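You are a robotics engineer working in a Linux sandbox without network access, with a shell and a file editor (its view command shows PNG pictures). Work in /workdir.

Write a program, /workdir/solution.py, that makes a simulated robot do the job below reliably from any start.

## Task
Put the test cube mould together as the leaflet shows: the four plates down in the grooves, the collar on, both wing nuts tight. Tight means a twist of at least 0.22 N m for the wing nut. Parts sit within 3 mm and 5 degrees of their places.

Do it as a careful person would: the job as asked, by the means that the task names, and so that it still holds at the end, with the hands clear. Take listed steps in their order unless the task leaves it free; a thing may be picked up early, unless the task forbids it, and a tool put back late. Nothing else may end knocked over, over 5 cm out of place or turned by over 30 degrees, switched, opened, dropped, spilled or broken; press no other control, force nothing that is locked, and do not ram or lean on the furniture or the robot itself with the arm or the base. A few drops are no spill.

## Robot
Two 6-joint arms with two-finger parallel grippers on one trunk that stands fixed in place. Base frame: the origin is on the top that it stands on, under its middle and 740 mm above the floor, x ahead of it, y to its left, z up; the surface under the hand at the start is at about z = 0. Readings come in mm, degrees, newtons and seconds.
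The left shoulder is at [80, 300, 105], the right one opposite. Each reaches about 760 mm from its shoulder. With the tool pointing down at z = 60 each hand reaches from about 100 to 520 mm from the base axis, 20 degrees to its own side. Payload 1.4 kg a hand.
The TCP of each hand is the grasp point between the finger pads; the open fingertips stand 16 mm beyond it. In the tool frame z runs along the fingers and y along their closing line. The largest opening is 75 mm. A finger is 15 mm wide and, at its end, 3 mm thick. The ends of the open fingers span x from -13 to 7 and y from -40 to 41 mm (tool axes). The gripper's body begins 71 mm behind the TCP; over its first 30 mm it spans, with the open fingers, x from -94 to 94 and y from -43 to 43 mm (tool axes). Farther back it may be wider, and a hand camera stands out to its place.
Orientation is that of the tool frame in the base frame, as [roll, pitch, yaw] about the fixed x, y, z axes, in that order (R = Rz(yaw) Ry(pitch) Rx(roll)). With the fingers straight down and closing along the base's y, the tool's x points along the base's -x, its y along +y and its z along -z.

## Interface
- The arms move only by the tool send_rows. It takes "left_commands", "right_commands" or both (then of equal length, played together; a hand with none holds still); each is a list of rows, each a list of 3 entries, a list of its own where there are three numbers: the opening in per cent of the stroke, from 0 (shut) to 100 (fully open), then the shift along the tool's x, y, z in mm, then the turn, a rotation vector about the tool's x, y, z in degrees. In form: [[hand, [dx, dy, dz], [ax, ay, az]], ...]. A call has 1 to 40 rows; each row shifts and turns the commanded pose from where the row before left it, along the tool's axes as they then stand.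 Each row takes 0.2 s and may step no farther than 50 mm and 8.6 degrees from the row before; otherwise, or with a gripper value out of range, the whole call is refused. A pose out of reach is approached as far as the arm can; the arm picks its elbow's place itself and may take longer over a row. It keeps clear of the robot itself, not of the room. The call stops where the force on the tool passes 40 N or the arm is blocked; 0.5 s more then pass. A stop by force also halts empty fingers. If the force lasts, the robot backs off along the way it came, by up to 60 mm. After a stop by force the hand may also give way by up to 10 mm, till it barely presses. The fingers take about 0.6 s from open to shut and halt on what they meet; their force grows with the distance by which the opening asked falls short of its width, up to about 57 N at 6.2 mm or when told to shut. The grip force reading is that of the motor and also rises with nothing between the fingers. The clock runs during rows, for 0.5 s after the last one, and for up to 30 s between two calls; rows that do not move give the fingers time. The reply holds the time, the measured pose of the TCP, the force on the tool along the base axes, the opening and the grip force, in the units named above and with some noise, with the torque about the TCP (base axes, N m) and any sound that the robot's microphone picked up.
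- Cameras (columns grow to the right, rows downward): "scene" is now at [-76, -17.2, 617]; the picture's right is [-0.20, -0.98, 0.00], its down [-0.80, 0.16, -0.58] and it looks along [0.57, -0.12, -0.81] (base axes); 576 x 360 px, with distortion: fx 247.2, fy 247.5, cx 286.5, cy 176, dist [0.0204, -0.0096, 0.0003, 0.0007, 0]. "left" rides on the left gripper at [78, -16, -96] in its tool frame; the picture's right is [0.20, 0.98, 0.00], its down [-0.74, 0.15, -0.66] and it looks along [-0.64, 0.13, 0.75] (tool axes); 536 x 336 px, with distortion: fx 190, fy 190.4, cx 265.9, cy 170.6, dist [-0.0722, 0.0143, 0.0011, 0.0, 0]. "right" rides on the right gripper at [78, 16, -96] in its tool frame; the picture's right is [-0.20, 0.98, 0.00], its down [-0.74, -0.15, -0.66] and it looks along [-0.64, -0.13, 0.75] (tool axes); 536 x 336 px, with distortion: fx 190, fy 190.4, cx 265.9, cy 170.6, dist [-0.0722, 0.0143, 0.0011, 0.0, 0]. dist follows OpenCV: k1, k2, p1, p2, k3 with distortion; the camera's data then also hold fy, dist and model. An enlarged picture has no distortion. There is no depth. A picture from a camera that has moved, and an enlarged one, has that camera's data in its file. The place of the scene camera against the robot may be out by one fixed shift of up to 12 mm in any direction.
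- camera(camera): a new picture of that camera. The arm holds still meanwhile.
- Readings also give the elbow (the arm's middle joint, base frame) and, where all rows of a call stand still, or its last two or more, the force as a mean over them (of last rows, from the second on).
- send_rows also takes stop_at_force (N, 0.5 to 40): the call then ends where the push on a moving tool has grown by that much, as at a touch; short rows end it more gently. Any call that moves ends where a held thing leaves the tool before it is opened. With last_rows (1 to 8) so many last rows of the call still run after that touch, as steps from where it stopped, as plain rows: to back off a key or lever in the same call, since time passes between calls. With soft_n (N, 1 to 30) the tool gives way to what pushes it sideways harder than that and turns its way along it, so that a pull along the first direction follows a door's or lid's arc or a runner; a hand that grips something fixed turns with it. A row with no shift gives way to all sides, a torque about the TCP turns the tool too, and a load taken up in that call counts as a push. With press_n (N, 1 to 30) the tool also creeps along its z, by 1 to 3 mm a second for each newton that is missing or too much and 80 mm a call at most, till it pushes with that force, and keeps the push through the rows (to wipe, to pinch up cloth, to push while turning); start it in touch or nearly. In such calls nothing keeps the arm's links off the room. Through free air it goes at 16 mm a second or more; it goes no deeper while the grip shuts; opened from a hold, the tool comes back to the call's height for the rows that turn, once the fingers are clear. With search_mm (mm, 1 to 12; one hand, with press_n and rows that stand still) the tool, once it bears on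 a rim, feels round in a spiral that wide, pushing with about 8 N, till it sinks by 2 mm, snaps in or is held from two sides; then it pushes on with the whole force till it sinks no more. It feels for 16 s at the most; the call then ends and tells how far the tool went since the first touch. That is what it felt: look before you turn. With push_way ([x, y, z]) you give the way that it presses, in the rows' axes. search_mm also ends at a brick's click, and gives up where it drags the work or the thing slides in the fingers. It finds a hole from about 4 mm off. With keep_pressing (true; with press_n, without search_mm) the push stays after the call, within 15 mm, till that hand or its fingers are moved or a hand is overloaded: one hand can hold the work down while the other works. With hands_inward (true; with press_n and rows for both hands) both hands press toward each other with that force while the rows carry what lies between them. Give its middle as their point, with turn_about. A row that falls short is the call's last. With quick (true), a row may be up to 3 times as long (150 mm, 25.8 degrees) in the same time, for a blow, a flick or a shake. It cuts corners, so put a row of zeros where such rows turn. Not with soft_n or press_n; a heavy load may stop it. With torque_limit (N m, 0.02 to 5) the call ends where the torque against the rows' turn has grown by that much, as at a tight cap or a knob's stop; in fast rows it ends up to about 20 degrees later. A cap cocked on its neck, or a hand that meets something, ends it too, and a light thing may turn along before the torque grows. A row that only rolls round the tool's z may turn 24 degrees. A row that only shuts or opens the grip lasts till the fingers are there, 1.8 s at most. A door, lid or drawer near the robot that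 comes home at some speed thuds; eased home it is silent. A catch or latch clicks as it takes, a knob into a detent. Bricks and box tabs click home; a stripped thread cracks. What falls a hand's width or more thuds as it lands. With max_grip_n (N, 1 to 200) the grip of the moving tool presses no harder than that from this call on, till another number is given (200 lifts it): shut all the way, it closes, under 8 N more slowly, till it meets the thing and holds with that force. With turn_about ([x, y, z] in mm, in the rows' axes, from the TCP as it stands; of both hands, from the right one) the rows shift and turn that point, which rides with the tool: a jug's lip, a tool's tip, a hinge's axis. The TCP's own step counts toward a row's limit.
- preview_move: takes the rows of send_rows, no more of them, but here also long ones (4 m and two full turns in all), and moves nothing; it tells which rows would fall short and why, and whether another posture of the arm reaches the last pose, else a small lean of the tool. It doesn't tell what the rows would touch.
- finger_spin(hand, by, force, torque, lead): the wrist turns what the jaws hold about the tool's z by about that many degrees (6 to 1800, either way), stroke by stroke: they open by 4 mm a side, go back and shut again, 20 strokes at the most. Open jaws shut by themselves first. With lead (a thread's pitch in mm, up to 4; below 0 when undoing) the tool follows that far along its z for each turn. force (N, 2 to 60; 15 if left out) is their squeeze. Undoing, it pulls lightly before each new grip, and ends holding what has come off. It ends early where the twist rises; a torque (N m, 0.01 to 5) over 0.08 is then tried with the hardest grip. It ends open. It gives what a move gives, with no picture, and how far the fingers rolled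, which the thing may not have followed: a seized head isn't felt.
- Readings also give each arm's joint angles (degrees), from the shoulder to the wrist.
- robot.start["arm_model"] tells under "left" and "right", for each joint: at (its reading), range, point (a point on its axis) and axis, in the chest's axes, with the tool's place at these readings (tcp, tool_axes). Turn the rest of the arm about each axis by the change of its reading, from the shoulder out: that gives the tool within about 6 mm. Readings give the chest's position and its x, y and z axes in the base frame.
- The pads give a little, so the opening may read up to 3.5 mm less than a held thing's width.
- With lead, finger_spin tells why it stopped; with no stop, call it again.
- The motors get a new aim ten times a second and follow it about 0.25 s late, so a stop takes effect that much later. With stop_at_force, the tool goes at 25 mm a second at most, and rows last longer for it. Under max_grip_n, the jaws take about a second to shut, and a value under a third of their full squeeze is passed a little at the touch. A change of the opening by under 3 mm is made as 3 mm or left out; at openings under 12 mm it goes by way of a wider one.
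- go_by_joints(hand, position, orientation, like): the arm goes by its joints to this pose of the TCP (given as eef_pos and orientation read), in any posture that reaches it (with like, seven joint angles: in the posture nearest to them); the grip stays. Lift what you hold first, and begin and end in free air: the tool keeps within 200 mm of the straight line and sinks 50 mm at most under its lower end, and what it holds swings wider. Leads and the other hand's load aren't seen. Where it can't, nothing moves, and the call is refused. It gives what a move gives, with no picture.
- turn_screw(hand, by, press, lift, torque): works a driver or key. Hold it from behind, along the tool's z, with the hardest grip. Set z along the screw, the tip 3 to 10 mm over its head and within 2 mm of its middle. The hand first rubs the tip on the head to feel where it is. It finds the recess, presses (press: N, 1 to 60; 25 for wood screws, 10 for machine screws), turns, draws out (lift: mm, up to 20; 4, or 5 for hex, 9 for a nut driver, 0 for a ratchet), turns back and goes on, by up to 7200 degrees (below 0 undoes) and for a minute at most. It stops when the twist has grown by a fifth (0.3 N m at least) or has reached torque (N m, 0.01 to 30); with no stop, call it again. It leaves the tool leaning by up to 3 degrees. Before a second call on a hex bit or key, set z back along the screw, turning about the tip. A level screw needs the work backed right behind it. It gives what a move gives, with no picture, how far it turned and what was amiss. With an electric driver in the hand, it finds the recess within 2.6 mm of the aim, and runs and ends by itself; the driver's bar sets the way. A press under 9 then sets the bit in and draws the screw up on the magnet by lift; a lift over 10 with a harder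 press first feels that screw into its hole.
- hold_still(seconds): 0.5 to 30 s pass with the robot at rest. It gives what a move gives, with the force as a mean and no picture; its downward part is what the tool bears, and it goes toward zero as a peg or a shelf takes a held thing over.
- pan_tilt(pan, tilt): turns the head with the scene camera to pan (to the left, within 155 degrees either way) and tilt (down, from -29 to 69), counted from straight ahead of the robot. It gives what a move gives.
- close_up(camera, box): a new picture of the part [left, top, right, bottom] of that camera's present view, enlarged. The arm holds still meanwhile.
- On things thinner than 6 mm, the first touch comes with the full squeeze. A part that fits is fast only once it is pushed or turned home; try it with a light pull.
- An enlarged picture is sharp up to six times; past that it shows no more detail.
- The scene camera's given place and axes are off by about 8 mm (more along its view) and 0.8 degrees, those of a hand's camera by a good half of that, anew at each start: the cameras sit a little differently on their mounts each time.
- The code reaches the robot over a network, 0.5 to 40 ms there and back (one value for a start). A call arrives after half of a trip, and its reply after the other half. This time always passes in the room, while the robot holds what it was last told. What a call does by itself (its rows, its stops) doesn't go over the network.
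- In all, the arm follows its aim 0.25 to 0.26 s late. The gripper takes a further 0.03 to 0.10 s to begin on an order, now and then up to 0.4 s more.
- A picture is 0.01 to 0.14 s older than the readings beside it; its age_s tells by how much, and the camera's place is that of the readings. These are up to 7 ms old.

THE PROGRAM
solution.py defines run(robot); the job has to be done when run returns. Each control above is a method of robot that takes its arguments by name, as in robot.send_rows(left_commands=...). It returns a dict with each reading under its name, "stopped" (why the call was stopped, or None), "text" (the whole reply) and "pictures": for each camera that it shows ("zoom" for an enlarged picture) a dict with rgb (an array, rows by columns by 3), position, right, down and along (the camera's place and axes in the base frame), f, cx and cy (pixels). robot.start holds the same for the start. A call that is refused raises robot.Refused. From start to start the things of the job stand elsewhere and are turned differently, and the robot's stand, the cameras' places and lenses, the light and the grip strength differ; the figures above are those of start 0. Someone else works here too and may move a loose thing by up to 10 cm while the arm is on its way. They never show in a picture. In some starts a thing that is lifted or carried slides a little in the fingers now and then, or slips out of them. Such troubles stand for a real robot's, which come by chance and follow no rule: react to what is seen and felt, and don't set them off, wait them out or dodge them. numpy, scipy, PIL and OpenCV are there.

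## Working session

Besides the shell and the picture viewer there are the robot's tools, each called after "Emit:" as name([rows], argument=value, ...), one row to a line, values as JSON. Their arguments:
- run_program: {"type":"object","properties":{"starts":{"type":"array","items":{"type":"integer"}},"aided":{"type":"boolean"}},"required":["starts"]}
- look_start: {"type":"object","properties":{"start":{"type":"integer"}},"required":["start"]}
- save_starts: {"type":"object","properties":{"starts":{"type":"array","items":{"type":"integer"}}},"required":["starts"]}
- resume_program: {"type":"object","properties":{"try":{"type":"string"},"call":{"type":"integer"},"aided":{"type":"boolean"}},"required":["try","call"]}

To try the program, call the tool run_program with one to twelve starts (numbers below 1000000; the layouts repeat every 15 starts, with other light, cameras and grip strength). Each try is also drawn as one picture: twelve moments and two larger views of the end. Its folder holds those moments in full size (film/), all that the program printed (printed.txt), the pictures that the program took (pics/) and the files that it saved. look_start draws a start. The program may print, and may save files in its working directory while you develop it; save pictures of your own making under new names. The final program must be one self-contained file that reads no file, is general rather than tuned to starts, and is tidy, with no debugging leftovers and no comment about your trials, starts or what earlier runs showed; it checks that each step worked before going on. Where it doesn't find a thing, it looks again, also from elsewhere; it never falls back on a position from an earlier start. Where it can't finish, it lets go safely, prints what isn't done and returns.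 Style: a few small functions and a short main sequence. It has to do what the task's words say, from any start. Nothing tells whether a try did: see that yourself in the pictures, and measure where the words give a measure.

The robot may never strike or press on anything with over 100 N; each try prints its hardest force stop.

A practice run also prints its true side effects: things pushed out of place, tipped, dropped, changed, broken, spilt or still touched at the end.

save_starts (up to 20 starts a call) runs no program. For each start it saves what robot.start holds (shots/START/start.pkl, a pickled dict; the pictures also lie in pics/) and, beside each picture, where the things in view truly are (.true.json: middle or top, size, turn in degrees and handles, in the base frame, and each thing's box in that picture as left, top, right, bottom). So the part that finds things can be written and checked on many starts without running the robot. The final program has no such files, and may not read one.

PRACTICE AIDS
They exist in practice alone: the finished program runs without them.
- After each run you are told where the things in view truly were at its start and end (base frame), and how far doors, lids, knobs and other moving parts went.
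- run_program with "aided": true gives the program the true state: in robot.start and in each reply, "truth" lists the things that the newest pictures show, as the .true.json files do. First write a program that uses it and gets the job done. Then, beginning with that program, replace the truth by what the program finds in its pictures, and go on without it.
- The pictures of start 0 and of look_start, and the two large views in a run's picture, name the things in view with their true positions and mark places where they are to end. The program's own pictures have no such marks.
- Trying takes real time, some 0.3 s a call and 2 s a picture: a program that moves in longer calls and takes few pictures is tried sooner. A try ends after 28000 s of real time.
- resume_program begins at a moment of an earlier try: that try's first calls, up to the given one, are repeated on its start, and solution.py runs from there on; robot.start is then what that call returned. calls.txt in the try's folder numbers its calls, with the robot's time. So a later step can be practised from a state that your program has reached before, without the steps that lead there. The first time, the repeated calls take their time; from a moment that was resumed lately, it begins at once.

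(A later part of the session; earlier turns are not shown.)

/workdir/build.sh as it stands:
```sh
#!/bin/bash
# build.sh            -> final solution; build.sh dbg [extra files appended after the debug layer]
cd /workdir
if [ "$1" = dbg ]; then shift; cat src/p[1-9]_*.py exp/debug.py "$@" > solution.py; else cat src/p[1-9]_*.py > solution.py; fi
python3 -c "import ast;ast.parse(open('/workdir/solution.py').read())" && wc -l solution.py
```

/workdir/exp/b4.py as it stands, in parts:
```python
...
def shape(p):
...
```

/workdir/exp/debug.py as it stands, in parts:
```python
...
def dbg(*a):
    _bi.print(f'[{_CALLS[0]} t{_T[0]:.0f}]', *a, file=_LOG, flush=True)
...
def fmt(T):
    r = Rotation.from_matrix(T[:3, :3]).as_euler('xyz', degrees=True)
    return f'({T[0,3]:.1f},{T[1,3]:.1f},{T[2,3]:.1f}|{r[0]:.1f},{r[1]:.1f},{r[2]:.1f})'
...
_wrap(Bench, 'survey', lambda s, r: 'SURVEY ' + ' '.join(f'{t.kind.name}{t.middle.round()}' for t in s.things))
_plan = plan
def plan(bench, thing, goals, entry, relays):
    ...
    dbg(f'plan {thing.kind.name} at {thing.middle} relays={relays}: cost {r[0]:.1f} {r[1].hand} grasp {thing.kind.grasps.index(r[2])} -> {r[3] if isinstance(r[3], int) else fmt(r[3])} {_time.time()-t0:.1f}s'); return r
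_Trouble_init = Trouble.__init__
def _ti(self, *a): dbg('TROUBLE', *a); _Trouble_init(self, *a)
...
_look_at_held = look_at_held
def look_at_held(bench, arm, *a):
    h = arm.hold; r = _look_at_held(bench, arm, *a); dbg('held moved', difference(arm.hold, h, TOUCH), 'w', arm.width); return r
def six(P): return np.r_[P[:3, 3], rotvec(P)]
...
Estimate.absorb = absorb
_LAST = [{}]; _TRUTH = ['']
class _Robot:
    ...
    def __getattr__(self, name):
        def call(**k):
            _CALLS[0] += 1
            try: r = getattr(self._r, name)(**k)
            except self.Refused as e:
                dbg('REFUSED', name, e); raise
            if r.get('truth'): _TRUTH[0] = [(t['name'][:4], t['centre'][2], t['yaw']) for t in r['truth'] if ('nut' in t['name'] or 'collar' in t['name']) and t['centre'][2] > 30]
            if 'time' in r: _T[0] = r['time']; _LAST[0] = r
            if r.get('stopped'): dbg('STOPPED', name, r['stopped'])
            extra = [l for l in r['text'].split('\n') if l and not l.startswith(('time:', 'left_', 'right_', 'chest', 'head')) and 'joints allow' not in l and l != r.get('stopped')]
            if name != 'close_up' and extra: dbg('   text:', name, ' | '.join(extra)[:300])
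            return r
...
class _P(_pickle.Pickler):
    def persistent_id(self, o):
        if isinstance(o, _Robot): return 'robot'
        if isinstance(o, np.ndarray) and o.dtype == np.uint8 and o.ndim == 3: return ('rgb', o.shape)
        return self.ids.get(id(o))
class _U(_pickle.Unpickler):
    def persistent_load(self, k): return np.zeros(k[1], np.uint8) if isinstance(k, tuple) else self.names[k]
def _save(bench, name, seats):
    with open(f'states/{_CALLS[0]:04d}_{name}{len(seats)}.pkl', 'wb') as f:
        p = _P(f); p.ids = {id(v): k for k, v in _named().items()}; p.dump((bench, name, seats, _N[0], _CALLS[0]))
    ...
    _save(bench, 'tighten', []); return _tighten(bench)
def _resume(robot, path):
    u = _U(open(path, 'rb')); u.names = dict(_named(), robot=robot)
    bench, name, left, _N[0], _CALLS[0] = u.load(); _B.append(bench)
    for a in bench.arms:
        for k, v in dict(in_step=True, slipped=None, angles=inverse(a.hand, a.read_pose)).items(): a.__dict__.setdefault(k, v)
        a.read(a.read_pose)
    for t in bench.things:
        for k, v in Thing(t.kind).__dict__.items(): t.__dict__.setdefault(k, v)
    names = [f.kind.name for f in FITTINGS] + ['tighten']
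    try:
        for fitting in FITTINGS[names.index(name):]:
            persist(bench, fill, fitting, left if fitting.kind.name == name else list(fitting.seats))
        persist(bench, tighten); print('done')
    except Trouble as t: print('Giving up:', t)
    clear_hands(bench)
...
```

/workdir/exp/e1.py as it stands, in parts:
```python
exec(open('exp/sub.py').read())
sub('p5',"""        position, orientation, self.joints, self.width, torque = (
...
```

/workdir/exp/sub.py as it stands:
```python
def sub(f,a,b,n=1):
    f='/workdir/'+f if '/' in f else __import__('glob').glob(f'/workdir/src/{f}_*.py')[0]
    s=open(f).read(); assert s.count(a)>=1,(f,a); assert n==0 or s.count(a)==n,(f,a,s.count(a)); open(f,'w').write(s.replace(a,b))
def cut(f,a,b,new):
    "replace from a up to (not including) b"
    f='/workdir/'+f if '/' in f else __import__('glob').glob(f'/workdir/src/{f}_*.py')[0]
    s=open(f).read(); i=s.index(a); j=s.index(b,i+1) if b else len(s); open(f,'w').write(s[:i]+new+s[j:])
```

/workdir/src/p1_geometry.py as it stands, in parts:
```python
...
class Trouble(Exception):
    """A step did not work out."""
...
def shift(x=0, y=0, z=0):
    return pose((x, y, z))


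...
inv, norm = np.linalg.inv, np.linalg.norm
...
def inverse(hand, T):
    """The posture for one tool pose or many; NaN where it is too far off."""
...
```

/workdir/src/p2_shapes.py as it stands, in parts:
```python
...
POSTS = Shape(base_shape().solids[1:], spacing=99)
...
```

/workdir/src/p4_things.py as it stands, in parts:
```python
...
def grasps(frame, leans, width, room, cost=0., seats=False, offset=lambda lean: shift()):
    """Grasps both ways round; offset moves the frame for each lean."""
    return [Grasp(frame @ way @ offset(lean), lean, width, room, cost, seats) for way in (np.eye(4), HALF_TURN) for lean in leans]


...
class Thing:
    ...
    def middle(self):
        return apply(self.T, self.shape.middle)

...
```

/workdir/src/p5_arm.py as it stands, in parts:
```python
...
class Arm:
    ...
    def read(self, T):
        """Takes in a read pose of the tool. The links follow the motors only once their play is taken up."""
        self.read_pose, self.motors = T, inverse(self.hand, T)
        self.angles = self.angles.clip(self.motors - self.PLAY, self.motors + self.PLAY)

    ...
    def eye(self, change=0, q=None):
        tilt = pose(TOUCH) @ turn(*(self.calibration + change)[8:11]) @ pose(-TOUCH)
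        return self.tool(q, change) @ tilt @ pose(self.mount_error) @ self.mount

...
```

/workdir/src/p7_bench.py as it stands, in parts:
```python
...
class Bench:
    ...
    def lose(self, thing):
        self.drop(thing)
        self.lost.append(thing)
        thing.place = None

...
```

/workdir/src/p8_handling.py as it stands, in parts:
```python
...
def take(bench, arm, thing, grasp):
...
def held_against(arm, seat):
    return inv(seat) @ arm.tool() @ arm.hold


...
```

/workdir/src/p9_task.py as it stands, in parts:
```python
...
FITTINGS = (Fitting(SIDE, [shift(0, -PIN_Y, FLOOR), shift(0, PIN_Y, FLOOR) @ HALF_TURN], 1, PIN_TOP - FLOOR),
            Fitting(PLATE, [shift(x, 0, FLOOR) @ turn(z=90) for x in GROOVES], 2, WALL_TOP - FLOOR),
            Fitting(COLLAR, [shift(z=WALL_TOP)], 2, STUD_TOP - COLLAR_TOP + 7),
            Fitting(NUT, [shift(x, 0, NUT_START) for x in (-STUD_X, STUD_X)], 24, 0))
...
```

```bash
cd /workdir && cat > tmp/e.py <<'EOF'
exec(open('exp/sub.py').read())
D='exp/debug.py'
cut(D,'_plan = plan','_Trouble_init','''def _show(a):
    return fmt(a) if isinstance(a, np.ndarray) and a.shape == (4, 4) else a.hand if isinstance(a, Arm) else f'{a.kind.name}{fmt(a.T)}' if isinstance(a, Thing) else \\
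        next((f'g{k.grasps.index(a)}' for k in KINDS if a in k.grasps), 'g?') if isinstance(a, Grasp) else f'{a:.1f}' if isinstance(a, float) else getattr(a, '__name__', '')
_next_move = next_move
def next_move(*a):
    t0 = _time.time(); r = _next_move(*a); dbg('PLAN', *map(_show, r), f'{_time.time()-t0:.1f}s'); return r
def _trace(name):
    f = globals()[name]
    def g(*a, **k):
        dbg(name.upper(), *map(_show, a)); t0 = _time.time(); r = f(*a, **k)
        if name in ('hunt', 'inspect', 'face', 'rummage'): dbg(name, 'gives', f'{r[0].score:.2f} {fmt(r[0].T)}' if isinstance(r, tuple) else _show(r), f'{_time.time()-t0:.1f}s')
        return r
    g.__name__ = name; globals()[name] = g
for _n in ('hunt', 'rummage', 'inspect', 'face', 'release', 'put_away'): _trace(_n)
_corner_first = corner_first
def corner_first(arm, fitting, seat):
    f = arm.follow
    def g(q, **k):
        if len(q) < 70 or not SPLIT: return f(q, **k)
        tr = []
        for a, b in zip(SPLIT, SPLIT[1:]):
            r = f(q[a:b], rest=0, **k); tr.append(np.r_[six(held_against(arm, seat)), np.array(_LAST[0].get(arm.hand + '_ft_force')) @ seat[:3, :3]])
        dbg('corner trace\\n', np.array(tr)); return r
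    arm.follow = g
    try: _corner_first(arm, fitting, seat)
    finally: del arm.follow
    dbg('CORNER', six(held_against(arm, seat)) - (0, 0, fitting.entry, 0, 0, 0))
SPLIT = (0, 40, 78)
''')
sub(D,'''def look_at_held(bench, arm, *a):
    h = arm.hold; r = _look_at_held(bench, arm, *a)''','''def look_at_held(bench, arm, *a, **k):
    h = arm.hold; r = _look_at_held(bench, arm, *a, **k)''')
sub(D,'''            _CALLS[0] += 1
''','''            _CALLS[0] += 1
            if _T[0] > TIME_CAP: raise RuntimeError('time cap')
''')
sub(D,"_LAST = [{}];","TIME_CAP = 4200; _LAST = [{}];")
cut(D,'    for a in bench.arms:\n        for k, v in dict(in_step','    names = [f.kind','''    bench.__dict__.setdefault('built', [('metal', POSTS, np.eye(4))])
    for a in bench.arms:
        for k, v in dict(in_step=True, slipped=None, angles=inverse(a.hand, a.read_pose)).items(): a.__dict__.setdefault(k, v)
        a.read(a.read_pose)
    for t in bench.things + bench.lost + [a.held for a in bench.arms if a.held]:
        for k, v in Thing(t.kind).__dict__.items(): t.__dict__.setdefault(k, v)
        if np.shape(t.tries) != (2, len(t.kind.grasps)): t.tries = Thing(t.kind).tries
''')
sub(D,'''def _resume(robot, path):''','''_recover = recover
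def recover(bench):
    if bench.lost or any(a.slipped for a in bench.arms): _save(bench, _STAGE[0], _STAGE[1], 'R')
    _recover(bench)
_persist = persist; _STAGE = ['', []]
def persist(bench, step, *a):
    _STAGE[:] = (a[0].kind.name, a[1]) if a else ('tighten', []); _persist(bench, step, *a)
def _resume(robot, path):''')
sub(D,'''def _save(bench, name, seats):
    with open(f'states/{_CALLS[0]:04d}_{name}{len(seats)}.pkl', 'wb') as f:''','''def _save(bench, name, seats, tag=''):
    with open(f'states/{_CALLS[0]:04d}_{name}{len(seats)}{tag}.pkl', 'wb') as f:''')
sub(D,"if isinstance(o, _Robot): return 'robot'","if isinstance(o, _Robot): return 'robot'\n        if callable(o) and getattr(o, '__name__', '') == 'g': return 'robot'")
EOF
python3 tmp/e.py && ./build.sh dbg && cat over.sh show.sh; du -sh runs; df -h . | tail -1
```

```text
2145 solution.py
#!/bin/bash
# over.sh RUNPREFIX : troubles and homes per start
for d in /workdir/runs/$1_start*; do echo "== $(basename $d) $(grep real $d/dbg.txt | tail -1)"; grep -E "PRINT|HOME|Traceback" $d/dbg.txt | sed -E 's/ t[0-9]+\]/]/; s/PRINT Once more: //; s/HOME /+/' | cut -c1-70 | tr '\n' ' '; echo; done
#!/bin/bash
# show.sh RUN FROMCALL TOCALL [grep -v pattern]
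awk -v a=$2 -v b=$3 '{n=substr($1,2)+0} /^\[/ && n>=a && n<=b' /workdir/runs/$1/dbg.txt | grep -Ev " cand |\] thing |${4:-zzzz}" | sed -E 's/ sig=\[[^]]*\]//; s/ [0-9.]+s$//; s/  +/ /g; s/\[ /[/g; s/ \]/]/g' | cut -c1-170
2.2G	runs
/dev/vda        252G  3.7G   78G   5% /
```

```bash
cd /workdir && ls runs/025_start5/pics | sed -n 1,200p | tr '\n' ' ' | cut -c1-1500; echo; ./over.sh 025 | cut -c1-700; ./show.sh 025_start5 100 125 | head -40
```

```text
000_left.json 000_left.png 000_right.json 000_right.png 000_scene.json 000_scene.png 005_zoom.json 005_zoom.png 010_zoom.json 010_zoom.png 013_zoom.json 013_zoom.png 014_zoom.json 014_zoom.png 015_zoom.json 015_zoom.png 016_zoom.json 016_zoom.png 018_zoom.json 018_zoom.png 019_zoom.json 019_zoom.png 020_zoom.json 020_zoom.png 021_zoom.json 021_zoom.png 025_zoom.json 025_zoom.png 026_zoom.json 026_zoom.png 027_zoom.json 027_zoom.png 028_zoom.json 028_zoom.png 030_zoom.json 030_zoom.png 031_zoom.json 031_zoom.png 032_zoom.json 032_zoom.png 035_zoom.json 035_zoom.png 036_zoom.json 036_zoom.png 037_zoom.json 037_zoom.png 038_zoom.json 038_zoom.png 039_zoom.json 039_zoom.png 040_zoom.json 040_zoom.png 042_zoom.json 042_zoom.png 043_zoom.json 043_zoom.png 047_zoom.json 047_zoom.png 048_zoom.json 048_zoom.png 049_zoom.json 049_zoom.png 050_zoom.json 050_zoom.png 052_zoom.json 052_zoom.png 053_zoom.json 053_zoom.png 059_zoom.json 059_zoom.png 060_zoom.json 060_zoom.png 061_zoom.json 061_zoom.png 069_zoom.json 069_zoom.png 075_zoom.json 075_zoom.png 076_zoom.json 076_zoom.png 077_zoom.json 077_zoom.png 081_zoom.json 081_zoom.png 086_zoom.json 086_zoom.png 087_zoom.json 087_zoom.png 092_zoom.json 092_zoom.png 093_zoom.json 093_zoom.png 095_zoom.json 095_zoom.png 103_zoom.json 103_zoom.png 107_zoom.json 107_zoom.png 109_zoom.json 109_zoom.png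 110_zoom.json 110_zoom.png 114_zoom.json 114_zoom.png 124_zoom.json 124_zoom.png 129_zoom.json 129_zoom.png 131_zoom.json 131_zoom.png 142_zoom.js

== 025_start0 [732 t1867] real 2517s
[65] +side [113] +side [144] +plate [238] +plate [251] the plate slipped out of the fingers [323] +plate [423] +plate [454] +collar [632] +nut [632] no way found to move a nut [642] no way found to move a nut [649] no way found to move a nut [657] no way found to move a nut [671] no way found to move a nut [686] no way found to move a nut [701] no way found to move a nut [716] no way found to move a nut [731] no way found to move a nut [731] PRINT Giving up: too much has gone wrong. Not done: 1 x nut, tig 
== 025_start1 [521 t1268] real 1812s
[87] +side [118] +side [166] +plate [198] +plate [231] +plate [326] +plate [339] the collar was not caught [372] +collar [415] the nut was not caught [420] the nut is not where it was [465] the nut was not caught [469] the nut is not where it was [498] the nut is not where it was [503] no way found to move a nut [509] no way found to move a nut [516] no way found to move a nut [521] no way found to move a nut [521] PRINT Giving up: too much has gone wrong. Not done: 2 x nut, tig 
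== 025_start11 [727 t2186] real 1930s
[57] the side slipped out of the fingers [89] the side slipped out of the fingers [125] +side [156] +side [180] the plate slipped out of the fingers [249] not found: plate [320] not found: plate [388] not found: plate [459] not found: plate [527] not found: plate [592] not found: plate [659] not found: plate [725] not found: plate [725] PRINT Giving up: too much has gone wrong. Not done: 4 x plate, 1 
== 025_start13 [772 t1906] real 2691s
[87] +side [116] +side [145] +plate [187] +plate [233] +plate [323] +plate [355] +collar [518] +nut [696] +nut [770] PRINT The mould is together and both nuts are tight. 
== 025_start14 [49 t179] real 197s
[47] PRINT Giving up: not found: rack, collar. Not done: 2 x side, 4 x 
== 025_start2 [1987 t5173] real 6242s
[76] +side [108] +side [246] the plate does not go in [402] the plate does not go in [498] +plate [634] the plate does not go in [686] +plate [837] the plate does not go in [944] +plate [1069] +plate [1098] +collar [1111] the nut was not caught [1300] +nut [1356] the nut slipped out of the fingers [1459] not found: nut [1553] not found: nut [1649] not found: nut [1750] not found: nut [1779] no way found to move a nut [1882] not found: nut [1985] not found: nut [1985] PRINT Giving up: too much has gone wrong. Not done: 1 x nut, ti 
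== 025_start3 [441 t1169] real 1856s
[69] +side [101] +side [138] +plate [183] +plate [276] +plate [400] +plate [429] +collar [441] the left arm cannot reach that far [441] no place found to set the nut down [441] no place found to set the nut down [441] no place found to set the nut down [441] no place found to set the nut down [441] no place found to set the nut down [441] no place found to set the nut down [441] no place found to set the nut down [441] no place found to set the nut down [441] PRINT Giving up: too much has gone wrong. Not done: 2 x nut, tig [441] PRINT The hands may not be clear: no place found to set the nut  
== 025_start5 [620 t2027] real 1744s
[100] +side [120] the side slipped out of the fingers [184] not found: side [245] not found: side [310] not found: side [369] not found: side [429] not found: side [493] not found: side [555] not found: side [618] not found: side [618] PRINT Giving up: too much has gone wrong. Not done: 1 x side, 4  
== 025_start6 [424 t1154] real 1694s
[60] +side [88] +side [161] +plate [225] +plate [273] +plate [397] +plate [397] no way found to move a collar [401] no way found to move a collar [404] no way found to move a collar [407] no way found to move a collar [410] no way found to move a collar [413] no way found to move a collar [416] no way found to move a collar [419] no way found to move a collar [422] no way found to move a collar [422] PRINT Giving up: too much has gone wrong. Not done: 1 x collar,  
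== 025_start7 [1139 t2749] real 3679s
[61] +side [91] +side [162] +plate [234] +plate [292] +plate [405] +plate [434] +collar [616] +nut [669] the right arm cannot reach that far [675] the right hand met something [701] the right arm cannot reach that far [708] the right hand met something [737] the right arm cannot reach that far [752] the right arm fell short of its aim [984] +nut [1125] the right arm cannot reach that far [1137] PRINT The mould is together and both nuts are tight. 
== 025_start8 [1127 t3455] real 4526s
[114] +side [126] the left arm finds no free way [126] the left arm finds no free way [126] the left arm finds no free way [181] +side [209] +plate [222] the plate slipped out of the fingers [370] the plate does not go in [420] +plate [550] the plate does not go in [603] +plate [734] the plate does not go in [865] the plate slipped out of the fingers [930] not found: plate [994] not found: plate [1060] not found: plate [1125] not found: plate [1125] PRINT Giving up: too much has gone wrong. Not done: 1 x plate,  
== 025_start9 [939 t2328] real 2725s
[79] +side [136] +side [173] +plate [214] +plate [246] +plate [320] +plate [348] +collar [538] +nut [604] the nut slipped out of the fingers [611] no way found to move a nut [661] the nut is not where it was [677] no way found to move a nut [772] no way found to move a nut [794] no way found to move a nut [827] no way found to move a nut [840] no way found to move a nut [937] not found: nut [937] PRINT Giving up: too much has gone wrong. Not done: 1 x nut, tig 
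[100 t239] fit#45 side sc=0.61 su=2 (303.5,285.3,8.5|0.4,-0.0,87.8) d=[0.2 -1.5 0.2 -0.1 0.3 0.4]
[100 t239] notch 1.60
[100 t239] HOME side
[100 t239] plan side at [442.4 668.7 25.4] relays=False: cost 0.9 left grasp 3 -> 0
[101 t241] grip left 31 -> 30.8 force 0.1
[103 t252] swing left n=2 to [-39.9 34.6 59.2 62.3 100.6 22.6] miss [-0.3 -0.1 -0.9 1.1 1.6 -0.3]
[104 t252] fit#46 side sc=0.78 su=7 (445.4,671.3,3.6|0.1,-0.8,64.9) d=[3. 2.3 3.3 0.8 -0.5 0.2]
[104 t252] notch 1.20
[105 t255] swing left n=1 to [-42.4 48.2 47.8 59.8 99.6 20.3] miss [-0.1 -0.6 1. -0.5 0.3 -0.3]
[106 t255] fit#47 side sc=0.70 su=3 (442.1,669.2,0.1|0.2,-0.2,64.8) d=[-0.8 0.4 -0.2 0.2 -0. -0.]
[106 t255] notch 1.20
[107 t257] line left {'stop_at_force': 25} miss [1.2 1.2 1.8 0.1 -0.2 -0.] F=[0.2 -0.8 1.4] w=30.8 
[108 t258] line left miss [-1. -0.7 -4.9 -0.5 0.4 -0.] F=[5.9 4.6 2.] w=30.8 
[109 t259] line left miss [1.3 1.2 -0.4 0.1 -0.3 0.1] F=[-0.6 -1.1 -2.3] w=30.8 
[110 t261] line left miss [-0. -0.2 0.3 -0.1 -0.2 0.3] F=[-1.9 -2.6 -1.9] w=30.8 
[110 t261] settle left (440.8,665.1,70.7|180.0,26.0,-115.2) miss [-0. -0.2 0.3 -0.1 -0.2 0.3]
[111 t263] line left {'stop_at_force': 22} miss [-0.9 -0.6 0.2 -0. -0. -0.] F=[-1. -0.6 -0.4] w=30.8 
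[112 t264] line left miss [0.2 0.4 1.6 0.2 -0.3 -0.] F=[1.2 1.1 1.2] w=30.8 
[113 t265] line left miss [-0.4 -0.1 0.7 0.1 -0.1 -0.1] F=[1. 0.7 0.4] w=30.8 
[113 t265] settle left (440.8,665.1,41.7|180.0,26.0,-115.2) miss [-0.4 -0.1 0.7 0.1 -0.1 -0.1]
[114 t266] grip left 0 -> 8.8 force 49.8
[115 t269] line left miss [-5.8 -5. -7.7 -1.4 1.5 -0.1] F=[-8.3 -8.2 -9.4] w=8.8 
[116 t269] fit#48 side sc=0.73 su=4 (435.9,662.6,30.4|0.8,2.0,64.7) d=[0.5 0.7 0.5 0.2 0.1 0.1]
[116 t269] fit#49 side sc=0.76 su=0 (436.7,664.0,30.6|0.7,1.0,64.5) d=[1. 1.7 0.6 1. -0.4 -0.2]
[116 t269] held moved [-1. -0.1 -0.1 -0.2 -0.1 0.] w 8.8
[118 t284] swing left n=2 to [-18. -16.5 117.2 86.2 65.4 -112.7] miss [0.7 0.5 0.1 -0.6 1.3 0.6]
[119 t284] fit#50 mould sc=0.67 su=37 (273.9,288.4,4.2|0.3,0.6,88.1) d=[0.7 0.1 4. -0.8 0.2 0.7]
[120 t289] STOPPED send_rows stopped in row 19 (left hand): the held thing left the tool; the commanded pose is now the measured one
[120 t289] TROUBLE the side slipped out of the fingers
[120 t289] PRINT Once more: the side slipped out of the fingers
[121 t291] grip left 31 -> 31.1 force 0.0
[122 t293] swing left n=1 to [-10.5 -24.6 116.6 85.7 62. -104.9] miss [-0.1 -1. 0.4 0.1 -0.8 0.]
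[124 t305] swing left n=2 to [-35. -15. 85. 80. 57. 103.] miss [-0.7 0.7 -0.2 0.3 -0.4 -1.2]
```

```bash
cd /workdir && ls runs/025_start5/states runs/025_start11/states; sed -n '120,124p' runs/025_start5/calls.txt | cut -c1-150; sed -n '180,184p' runs/025_start11/calls.txt | cut -c1-150; ./show.sh 025_start11 156 183 | grep -E "plan|swing|STOP|grip"
cat > exp/res.py <<'EOF'
# resume cases, keyed on the robot's time: state file, kind lost, its place before, where it fell
CASES = {293: ('025_start5/states/0100_side1.pkl', 'side', (442, 669), (274, 288)),
         }
def _prepare(robot, bench):
    for a in bench.arms:
        a.take(robot.start); a.aim, a.in_step = a.read_pose, False; a.opening = a.width
    _, name, was, fell = _case(robot)
    if name:
        t = min((t for t in bench.things if t.kind.name == name), key=lambda t: norm(t.middle[:2] - was))
        t.T = shift(*(fell - t.middle[:2])) @ t.T; bench.lose(t); t.tries[0, 0] = 1e-3
def _case(robot): return CASES[min(CASES, key=lambda t: abs(t - robot.start['time']))]
RESUME = lambda robot: '/workdir/runs/' + _case(robot)[0]
EOF
cat > tmp/e.py <<'EOF'
exec(open('exp/sub.py').read())
D='exp/debug.py'
sub(D,"u = _U(open(path, 'rb'))","u = _U(open(path(robot), 'rb'))")
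sub(D,"    names = [f.kind.name for f in FITTINGS] + ['tighten']","    if '_prepare' in globals(): _prepare(robot, bench)\n    names = [f.kind.name for f in FITTINGS] + ['tighten']")
sub(D,"            persist(bench, fill, fitting, left if fitting.kind.name == name else list(fitting.seats))\n","            persist(bench, fill, fitting, left if fitting.kind.name == name else list(fitting.seats))\n            if fitting.kind.name in globals().get('STOP_AFTER', ()): raise Trouble('end of test')\n")
EOF
python3 tmp/e.py
```

```text
runs/025_start11/states:
0043_side2.pkl
0076_side2.pkl
0097_side2.pkl
0125_side1.pkl
0125_side2.pkl
0156_plate4.pkl
0156_side1.pkl

runs/025_start5/states:
0069_side2.pkl
0100_side1.pkl
0100_side2.pkl
120 289.4 s send_rows
121 290.7 s send_rows
122 292.9 s send_rows
123 301.5 s send_rows
124 304.8 s send_rows
180 416.3 s send_rows
181 417.6 s send_rows
182 419.6 s send_rows
183 428.1 s send_rows
184 433.1 s send_rows
[156 t370] plan plate at [242.7 -252.2 29.2] relays=False: cost 4.6 right grasp 7 -> 3
[156 t370] plan plate at [241.2 -208.2 29.1] relays=False: cost 0.6 right grasp 7 -> 3
[156 t370] plan plate at [239.8 -164.2 29.] relays=False: cost 0.6 right grasp 7 -> 3
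[156 t370] plan plate at [238.3 -120.2 28.8] relays=False: cost 0.5 left grasp 7 -> 4
[157 t372] grip left 24 -> 23.8 force 0.0
[158 t378] swing left n=2 to [66.5 43.3 40.9 87.9 102. 67.9] miss [0. -0.7 0.8 1. -0.8 -0.]
[160 t380] swing left n=1 to [66.3 43. 53. 79.1 102.1 68.] miss [-0.1 -0.3 0.9 -0.2 -0.1 0.1]
[167 t388] grip left 0 -> 5.5 force 53.2
[170 t399] swing left n=1 to [37.6 35.1 43.5 90. 77.4 -54.8] miss [-0. -0.3 0.4 -1.3 0.1 0.1]
[172 t402] swing left n=1 to [37.6 38.1 50.6 86. 77.4 -54.8] miss [-0.1 0.1 0.1 0.9 -0.1 -0.4]
[180 t416] STOPPED send_rows stopped in row 38 (left hand): the held thing left the tool; the commanded pose is now the measured one
[181 t418] grip left 24 -> 24.0 force 0.0
[182 t420] swing left n=1 to [36.8 34.1 45.5 89.3 75.3 -57.3] miss [0.1 0.2 -1.5 -0.6 -0.3 0.1]
```

```bash
cd /workdir && cat > tmp/e.py <<'EOF'
exec(open('exp/sub.py').read())
D='exp/debug.py'
sub(D,"    bench.__dict__.setdefault('built', [('metal', POSTS, np.eye(4))])\n","""    if 'built' not in bench.__dict__:
        upto = [f.kind.name for f in FITTINGS].index(name)
        bench.built = [('metal', POSTS, np.eye(4))] + [(f.kind.colour, f.kind.shape, s) for k, f in enumerate(FITTINGS[:min(upto + 1, 3)]) for s in f.seats
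                                                       if k < upto or not any(np.allclose(s, l) for l in left)]
""")
sub('exp/res.py',"         }","         420: ('025_start11/states/0156_plate4.pkl', 'plate', (238, -120), (400, 0)),\n         }")
EOF
python3 tmp/e.py; ./show.sh 025_start11 170 180 | grep mould | tail -1; echo "STOP_AFTER=('side','plate'); TIME_CAP=1100" > tmp/opt.py; ./build.sh dbg exp/res.py tmp/opt.py
```

```text
[177 t405] fit#75 mould sc=0.68 su=1 (365.6,46.1,-0.7|-0.5,0.5,-4.4) d=[-0.2 -0.3 -0.2 -0.3 0. -0.]
2164 solution.py
```

Emit:
resume_program(try="025_start5", call=122)

```text
start 5: the program ran to its end; ended at 1065 s after 211 calls; force stops 0; side effects: none; picture: runs/026_start5/film.png
truly, at the start (base frame, mm): mould base middle [267.0, 290.0, 44.0], turned -93.0 degrees; grooved side middle [439.0, 664.0, 25.0], turned -116.0 degrees; grooved side middle [31.0, 590.0, 25.0], turned 123.0 degrees; cross plate middle [235.0, 76.0, 29.0], turned -90.0 degrees; cross plate middle [235.0, 32.0, 29.0], turned -90.0 degrees; cross plate middle [235.0, -12.0, 29.0], turned -90.0 degrees; cross plate middle [235.0, -56.0, 29.0], turned -90.0 degrees; filling collar middle [458.0, 122.0, 10.0], turned -72.0 degrees; wing nut middle [410.0, 378.0, 8.0], turned 174.0 degrees; leaflet middle [681.0, 346.0, 133.0], turned -91.0 degrees
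truly, at the end (base frame, mm): mould base middle [267.0, 288.0, 44.0], turned -93.0 degrees; grooved side middle [273.0, 287.0, 15.0], turned 87.0 degrees; grooved side middle [237.0, 289.0, 33.0], turned 87.0 degrees; cross plate middle [235.0, 76.0, 29.0], turned -90.0 degrees; cross plate middle [235.0, 32.0, 29.0], turned -90.0 degrees; cross plate middle [235.0, -12.0, 29.0], turned -90.0 degrees; cross plate middle [235.0, -56.0, 29.0], turned -90.0 degrees; filling collar middle [458.0, 122.0, 10.0], turned -72.0 degrees; wing nut middle [410.0, 378.0, 8.0], turned 174.0 degrees; wing nut middle [156.0, 391.0, 8.0], turned 114.0 degrees; leaflet middle [681.0, 346.0, 133.0], turned -91.0 degrees
Giving up: end of test
```

Emit:
resume_program(try="025_start11", call=182)

```text
start 11: the program ran to its end; ended at 1117 s after 200 calls; force stops 0; side effects: none; picture: runs/027_start11/film.png
truly, at the start (base frame, mm): mould base middle [369.0, 36.0, 44.0], turned 173.0 degrees; grooved side middle [292.0, 466.0, 25.0], turned 158.0 degrees; grooved side middle [382.0, 251.0, 25.0], turned -167.0 degrees; cross plate middle [235.0, -124.0, 29.0], turned -90.0 degrees; cross plate middle [235.0, -168.0, 29.0], turned -90.0 degrees; cross plate middle [235.0, -212.0, 29.0], turned -90.0 degrees; cross plate middle [235.0, -256.0, 29.0], turned -90.0 degrees; filling collar middle [421.0, -219.0, 10.0], turned 10.0 degrees; wing nut middle [408.0, 346.0, 8.0], turned -86.0 degrees; wing nut middle [223.0, 360.0, 8.0], turned 106.0 degrees; leaflet middle [637.0, 126.0, 133.0], turned -88.0 degrees
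truly, at the end (base frame, mm): mould base middle [369.0, 36.0, 44.0], turned 173.0 degrees; grooved side middle [372.0, 65.0, 33.0], turned -7.0 degrees; grooved side middle [366.0, 6.0, 33.0], turned 173.0 degrees; cross plate middle [385.0, 34.0, 11.0], turned 88.0 degrees; cross plate middle [235.0, -168.0, 29.0], turned -90.0 degrees; cross plate middle [235.0, -212.0, 29.0], turned -90.0 degrees; cross plate middle [235.0, -256.0, 29.0], turned -90.0 degrees; filling collar middle [421.0, -219.0, 10.0], turned 10.0 degrees; wing nut middle [408.0, 346.0, 8.0], turned -86.0 degrees; wing nut middle [223.0, 360.0, 8.0], turned 106.0 degrees; leaflet middle [637.0, 126.0, 133.0], turned -88.0 degrees
RuntimeError: time cap
```

```bash
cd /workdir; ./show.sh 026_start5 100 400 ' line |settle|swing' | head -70
```

```text
[100 t0] HUNT side(273.9,288.0,0.3|0.2,0.1,64.8)
[100 t0] FACE 
[105 t315] face gives right
[105 t315] RUMMAGE right side(273.9,288.0,0.3|0.2,0.1,64.8) 
[107 t315] fit#46 mould sc=0.62 su=2 (274.4,291.8,5.0|-0.1,-0.8,87.4) d=[0.3 2.3 4.8 0.6 -0.2 -0.1]
[108 t315] INSPECT right side(274.0,287.9,0.3|0.2,0.1,64.7) 
[109 t315] fit#47 side sc=0.54 su=96 (247.8,294.3,20.5|91.7,2.3,87.4) d=[2.1 5. -42.4 14.4 -57.6 10.1]
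[109 t315] fit#48 side sc=0.58 su=6 (247.6,290.2,21.5|90.5,-0.2,87.4) d=[-0.1 -4. 1.5 2.4 -1.3 -0.]
[109 t315] inspect gives 0.58 (247.6,290.2,21.5|90.5,-0.2,87.4)
[109 t315] notch 0.17
[109 t315] FACE 256.2 
[110 t328] face gives right
[111 t328] fit#49 side sc=0.48 su=17 (247.6,291.8,21.5|86.8,-0.3,87.6) d=[-0. 1.7 1.7 -0. -3.6 0.2]
[111 t328] notch 0.07
[111 t328] FACE 256.2 
[114 t344] face gives left
[115 t344] fit#50 side sc=0.60 su=47 (247.6,298.0,26.2|86.5,0.4,87.9) d=[-0.2 7.9 6.5 -0.6 -0.5 0.5]
[115 t344] rummage gives 
[115 t344] FACE 
[116 t350] face gives left
[116 t350] RUMMAGE left side(247.8,290.4,20.0|87.1,-0.1,87.4) 
[118 t350] fit#51 mould sc=0.63 su=59 (272.1,290.5,7.8|0.2,0.2,87.7) d=[-1.7 1.8 7.5 -0.5 0.1 0.3]
[119 t350] INSPECT left side(247.8,290.4,20.0|87.1,-0.1,87.4) 
[120 t350] fit#52 side sc=0.58 su=73 (258.2,274.6,2.2|36.4,29.7,-71.2) d=[-6.7 13.4 -12.5 23.9 28. 23.6]
[120 t350] fit#53 side sc=0.61 su=1 (256.5,274.5,3.2|35.8,29.5,-72.8) d=[-1.9 0.2 1.2 -0.3 0.4 -1.3]
[120 t350] inspect gives 0.61 (256.5,274.5,3.2|35.8,29.5,-72.8)
[120 t350] notch -0.01
[120 t350] FACE 256.2 
[120 t350] face gives 
[121 t350] fit#54 side sc=0.39 su=1 (257.2,275.7,1.3|-35.7,-29.4,107.1) d=[0.7 1.3 -1.9 -0.1 0. -0.1]
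[121 t350] rummage gives 
[121 t350] FACE 
[123 t372] face gives right
[123 t372] RUMMAGE right side(256.5,274.5,3.2|-35.8,-29.5,107.2) 
[125 t372] fit#55 mould sc=0.66 su=9 (273.9,290.9,1.9|0.7,-0.3,87.1) d=[0.5 1.7 1.6 0.1 0.6 -0.3]
[126 t372] INSPECT right side(256.5,274.8,3.4|-35.8,-29.6,107.2) 
[127 t372] fit#56 side sc=0.36 su=2 (295.3,243.3,133.2|-148.2,26.7,101.9) d=[-2. 2.3 -1.5 2.3 -7.4 0.5]
[127 t372] fit#57 side sc=0.43 su=21 (274.0,220.3,91.1|-34.0,-38.5,-69.7) d=[-1.7 6.1 -6.7 -11.8 -1.5 7.2]
[127 t372] inspect gives 0.43 (274.0,220.3,91.1|-34.0,-38.5,-69.7)
[127 t372] INSPECT right side(256.5,274.8,3.4|-35.8,-29.6,107.2) 
[128 t372] fit#58 side sc=0.55 su=15 (340.6,280.5,109.3|-168.5,37.4,94.7) d=[5.3 -18.8 25.2 -10.9 7.1 -3.2]
[128 t372] fit#59 side sc=0.50 su=2 (333.4,246.6,73.5|-11.2,-34.2,-86.0) d=[0.5 -4.4 4.1 3.2 -0. -0.6]
[128 t372] inspect gives 0.50 (333.4,246.6,73.5|-11.2,-34.2,-86.0)
[128 t372] INSPECT right side(256.5,274.8,3.4|-35.8,-29.6,107.2) 
[129 t372] fit#60 side sc=0.43 su=41 (263.4,238.6,90.9|105.2,-0.4,87.4) d=[22.7 -10.5 34. -20. 19.6 13.6]
[129 t372] fit#61 side sc=0.48 su=0 (311.8,236.0,77.4|73.6,-0.0,-92.4) d=[0.1 -0.5 0.2 -0.4 1.3 0.2]
[129 t372] inspect gives 0.48 (311.8,236.0,77.4|73.6,-0.0,-92.4)
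[129 t372] INSPECT right side(256.5,274.8,3.4|-35.8,-29.6,107.2) 
[130 t372] fit#62 side sc=0.61 su=30 (600.1,131.7,61.6|-84.1,43.1,3.3) d=[-14.8 -0.2 13.9 25.5 18.2 -17.]
[130 t372] fit#63 side sc=0.63 su=0 (599.0,131.6,62.6|84.1,-44.9,-176.4) d=[-1.1 -0.1 1. -0.1 1.8 0.2]
[130 t372] inspect gives 0.63 (599.0,131.6,62.6|84.1,-44.9,-176.4)
[130 t372] notch 0.07
[130 t372] FACE 256.2 
[130 t372] face gives 
[131 t372] fit#64 side sc=0.65 su=0 (599.1,131.7,62.6|84.2,-44.9,-176.4) d=[0.1 0.1 -0. -0.1 0. 0.1]
[131 t372] notch 0.32
[131 t372] FACE 256.2 
[131 t372] face gives 
[132 t372] fit#65 side sc=0.65 su=0 (599.2,131.7,62.7|84.3,-44.9,-176.4) d=[0.1 0. 0.1 -0. -0. 0.]
[132 t372] notch 0.36
[132 t372] rummage gives 
[132 t372] hunt gives 
[132 t372] PLAN drag side(599.1,131.7,62.6|84.2,-44.9,-176.4) 
[132 t372] TROUBLE no way found to move the side
[132 t372] PRINT Once more: no way found to move the side
[132 t372] HUNT side(599.1,131.7,62.6|84.2,-44.9,-176.4)
[132 t372] FACE 
[134 t418] face gives left
[134 t418] RUMMAGE left side(599.1,131.7,62.6|84.2,-44.9,-176.4) 
[136 t418] fit#66 mould sc=0.64 su=5 (272.7,289.7,1.5|0.2,0.2,87.4) d=[-1.2 0.4 1.2 -0.4 0. -0.1]
```

```bash
cd /workdir && ./show.sh 027_start11 100 400 ' line |settle|swing' | head -60
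```

```text
[156 t0] HUNT plate(400.0,-0.1,3.8|0.2,-0.1,-178.1)
[156 t0] FACE 
[158 t426] face gives left
[158 t426] RUMMAGE left plate(400.0,-0.1,3.8|0.2,-0.1,-178.1) 
[160 t426] fit#65 mould sc=0.70 su=5 (366.7,46.6,0.6|-0.4,0.5,-4.5) d=[1.1 -0.4 1. -0.2 0.1 -0.1]
[161 t426] INSPECT left plate(400.0,-0.1,3.8|0.2,-0.1,-178.1) 
[162 t426] fit#66 plate sc=0.78 su=17 (359.1,39.4,40.3|100.3,-13.6,83.5) d=[-1.5 -8.2 3.1 -17.6 -11.6 -5.1]
[162 t426] fit#67 plate sc=0.81 su=2 (358.4,40.3,35.4|100.0,-10.3,85.1) d=[-0.6 1.3 -4.8 -3.4 0. 1.5]
[162 t426] inspect gives 0.81 (358.4,40.3,35.4|100.0,-10.3,85.1)
[162 t426] FACE 213.7 
[163 t438] face gives left
[164 t438] fit#68 plate sc=0.34 su=4 (360.5,40.2,36.2|99.9,-9.4,85.5) d=[2.1 0. 0.8 -0.8 -0.1 0.3]
[164 t438] rummage gives 
[164 t438] FACE 
[165 t441] face gives left
[165 t441] RUMMAGE left plate(358.4,40.3,35.4|100.0,-10.3,85.1) 
[167 t441] fit#69 mould sc=0.66 su=19 (368.2,46.8,-0.1|-0.8,0.4,-3.9) d=[2.3 0.3 0.2 -0.6 0.1 0.4]
[168 t441] INSPECT left plate(358.4,40.0,35.5|99.9,-10.4,85.1) 
[169 t441] fit#70 plate sc=0.73 su=73 (381.0,20.4,12.7|124.3,-3.0,174.1) d=[0.9 -4.2 -27.8 50.9 -11.6 5.7]
[169 t441] fit#71 plate sc=0.82 su=0 (380.8,20.8,13.6|-123.7,2.4,-5.5) d=[-0.1 0.6 1.1 0.6 -0.6 0.3]
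[169 t441] inspect gives 0.82 (380.8,20.8,13.6|-123.7,2.4,-5.5)
[169 t441] FACE 213.7 
[169 t441] face gives 
[170 t441] fit#72 plate sc=0.80 su=1 (380.5,20.7,13.0|-123.3,2.5,-5.7) d=[-0.3 -0.1 -0.4 0.4 0.1 -0.2]
[170 t441] FACE 213.7 
[170 t441] face gives 
[171 t441] fit#73 plate sc=0.82 su=0 (380.5,20.7,12.9|-123.0,2.7,-5.8) d=[-0.1 0.1 -0.1 0.3 0.1 -0.1]
[171 t441] rummage gives 
[171 t441] hunt gives 
[171 t441] PLAN drag plate(380.6,20.6,13.0|-123.0,2.7,-5.8) 
[171 t441] TROUBLE no way found to move the plate
[171 t441] PRINT Once more: no way found to move the plate
[171 t441] HUNT plate(380.6,20.6,13.0|-123.0,2.7,-5.8)
[171 t441] FACE 
[172 t480] face gives left
[172 t480] RUMMAGE left plate(380.6,20.6,13.0|-123.0,2.7,-5.8) 
[174 t480] fit#74 mould sc=0.67 su=2 (366.4,47.0,0.4|-0.2,0.4,-4.6) d=[0.4 0.4 0.7 0. -0.1 -0.2]
[175 t480] INSPECT left plate(380.6,20.6,13.0|-123.0,2.7,-5.8) 
[176 t480] fit#75 plate sc=0.86 su=7 (360.3,43.2,35.4|-104.7,3.2,-94.6) d=[-0.5 -1.8 0.4 -13.8 -11.4 0.8]
[176 t480] fit#76 plate sc=0.85 su=0 (360.2,43.2,35.0|104.0,-2.8,85.4) d=[-0. 0. -0.1 -0.5 -0.7 0.]
[176 t480] inspect gives 0.85 (360.2,43.2,35.0|104.0,-2.8,85.4)
[176 t480] FACE 213.7 
[177 t490] face gives left
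[178 t490] fit#77 plate sc=0.42 su=42 (353.6,45.3,29.4|102.2,-3.0,85.4) d=[-6.5 2. -4.8 0. -1.8 -0.2]
[178 t490] FACE 213.7 
[179 t495] face gives left
[180 t495] fit#78 plate sc=0.54 su=6 (361.8,43.1,33.3|100.2,-2.4,85.6) d=[3. -0.6 1. -0.3 -1.1 0.1]
[180 t495] rummage gives 
[180 t495] hunt gives 
[180 t495] PLAN 29.0 pick right plate(359.0,43.7,32.3|100.6,-2.5,85.5) g74
[183 t529] grip right 61 -> 61.2 force 0.2
[187 t543] fit#79 plate sc=0.21 su=21 (353.3,40.1,16.3|101.9,-0.5,85.6) d=[-5.8 -3.8 -16.6 -1.9 1.5 0.1]
[188 t543] fit#80 plate sc=0.34 su=43 (339.0,56.5,48.7|98.7,-3.8,102.9) d=[-20.5 20.3 17.2 1.4 -1.8 17.2]
[188 t543] TROUBLE the plate is not where it was
[188 t543] PRINT Once more: the plate is not where it was
[188 t543] HUNT plate(359.0,43.7,32.3|100.6,-2.5,85.5)
[188 t543] FACE 
[191 t562] face gives left
[191 t562] RUMMAGE left plate(359.0,43.7,32.3|100.6,-2.5,85.5) 
[193 t562] fit#81 mould sc=0.62 su=2 (366.0,46.0,-0.9|-0.3,0.5,-4.4) d=[0.3 -0.9 -0.6 -0.1 -0. -0.]
```

```bash
cd /workdir && grep real runs/026_start5/dbg.txt runs/027_start11/dbg.txt; cat fits.sh; ./fits.sh 026_start5 0.5 3 48 49 50 53 57 63
```

```text
runs/026_start5/dbg.txt:[311 t1065] real 876s
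runs/027_start11/dbg.txt:[357 t1117] real 807s
#!/bin/bash
# fits.sh RUN SCALE COLS n n n ...   (n may be RUN:n)
cd /workdir && python3 - "$@" <<'P'
exec(open('exp/load.py').read())
r,s,c,*ns=sys.argv[1:]; ims=[]
for n in ns:
    if ':' in n: r,n=n.split(':')
    d=loadfit(r,int(n)); ims.append(draw(d['views'][0],d['shape'],d['T'],d['others']))
sheet(ims,'tmp/a.png',int(c),float(s),ns)
P
```

View /workdir/tmp/a.png

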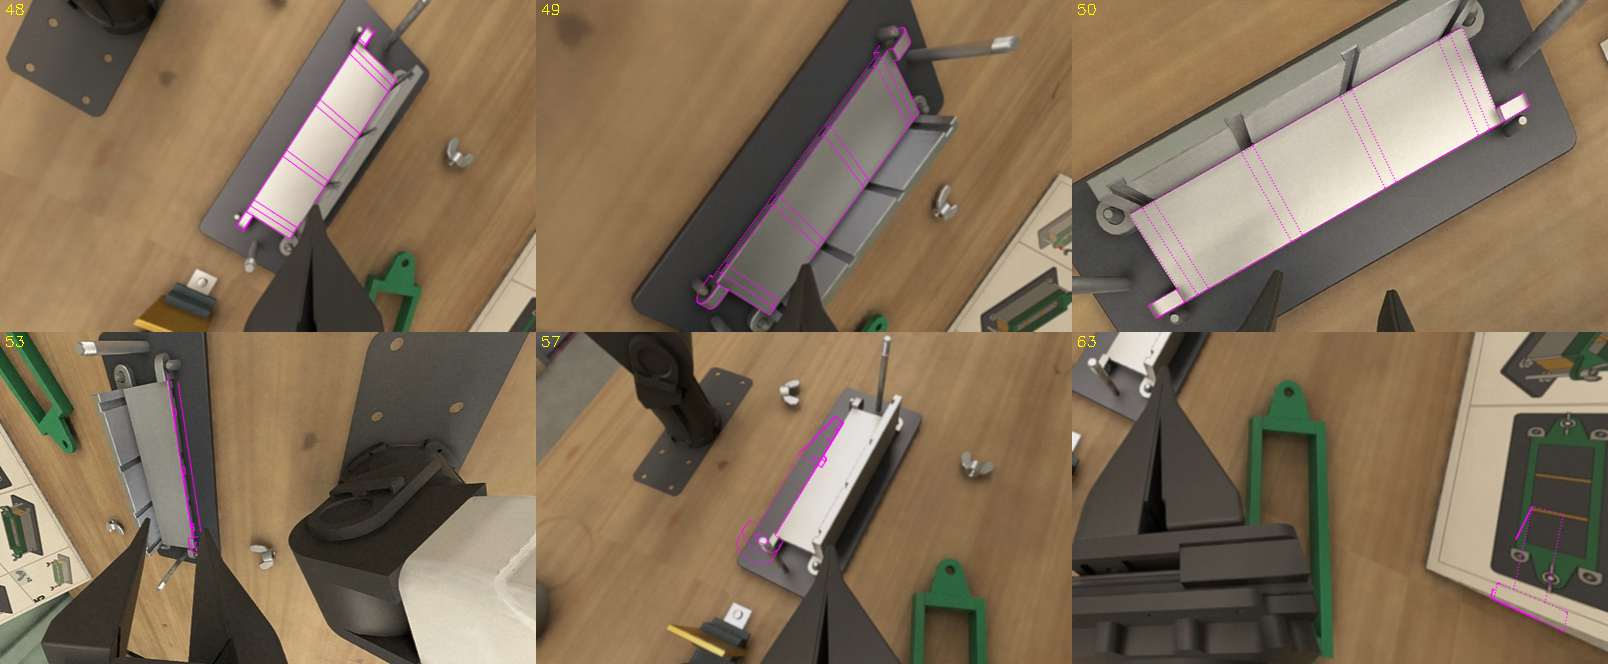

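```bash
cd /workdir && ./fits.sh 027_start11 0.5 3 67 68 71 76 77 79
```

```text
(no output)
```

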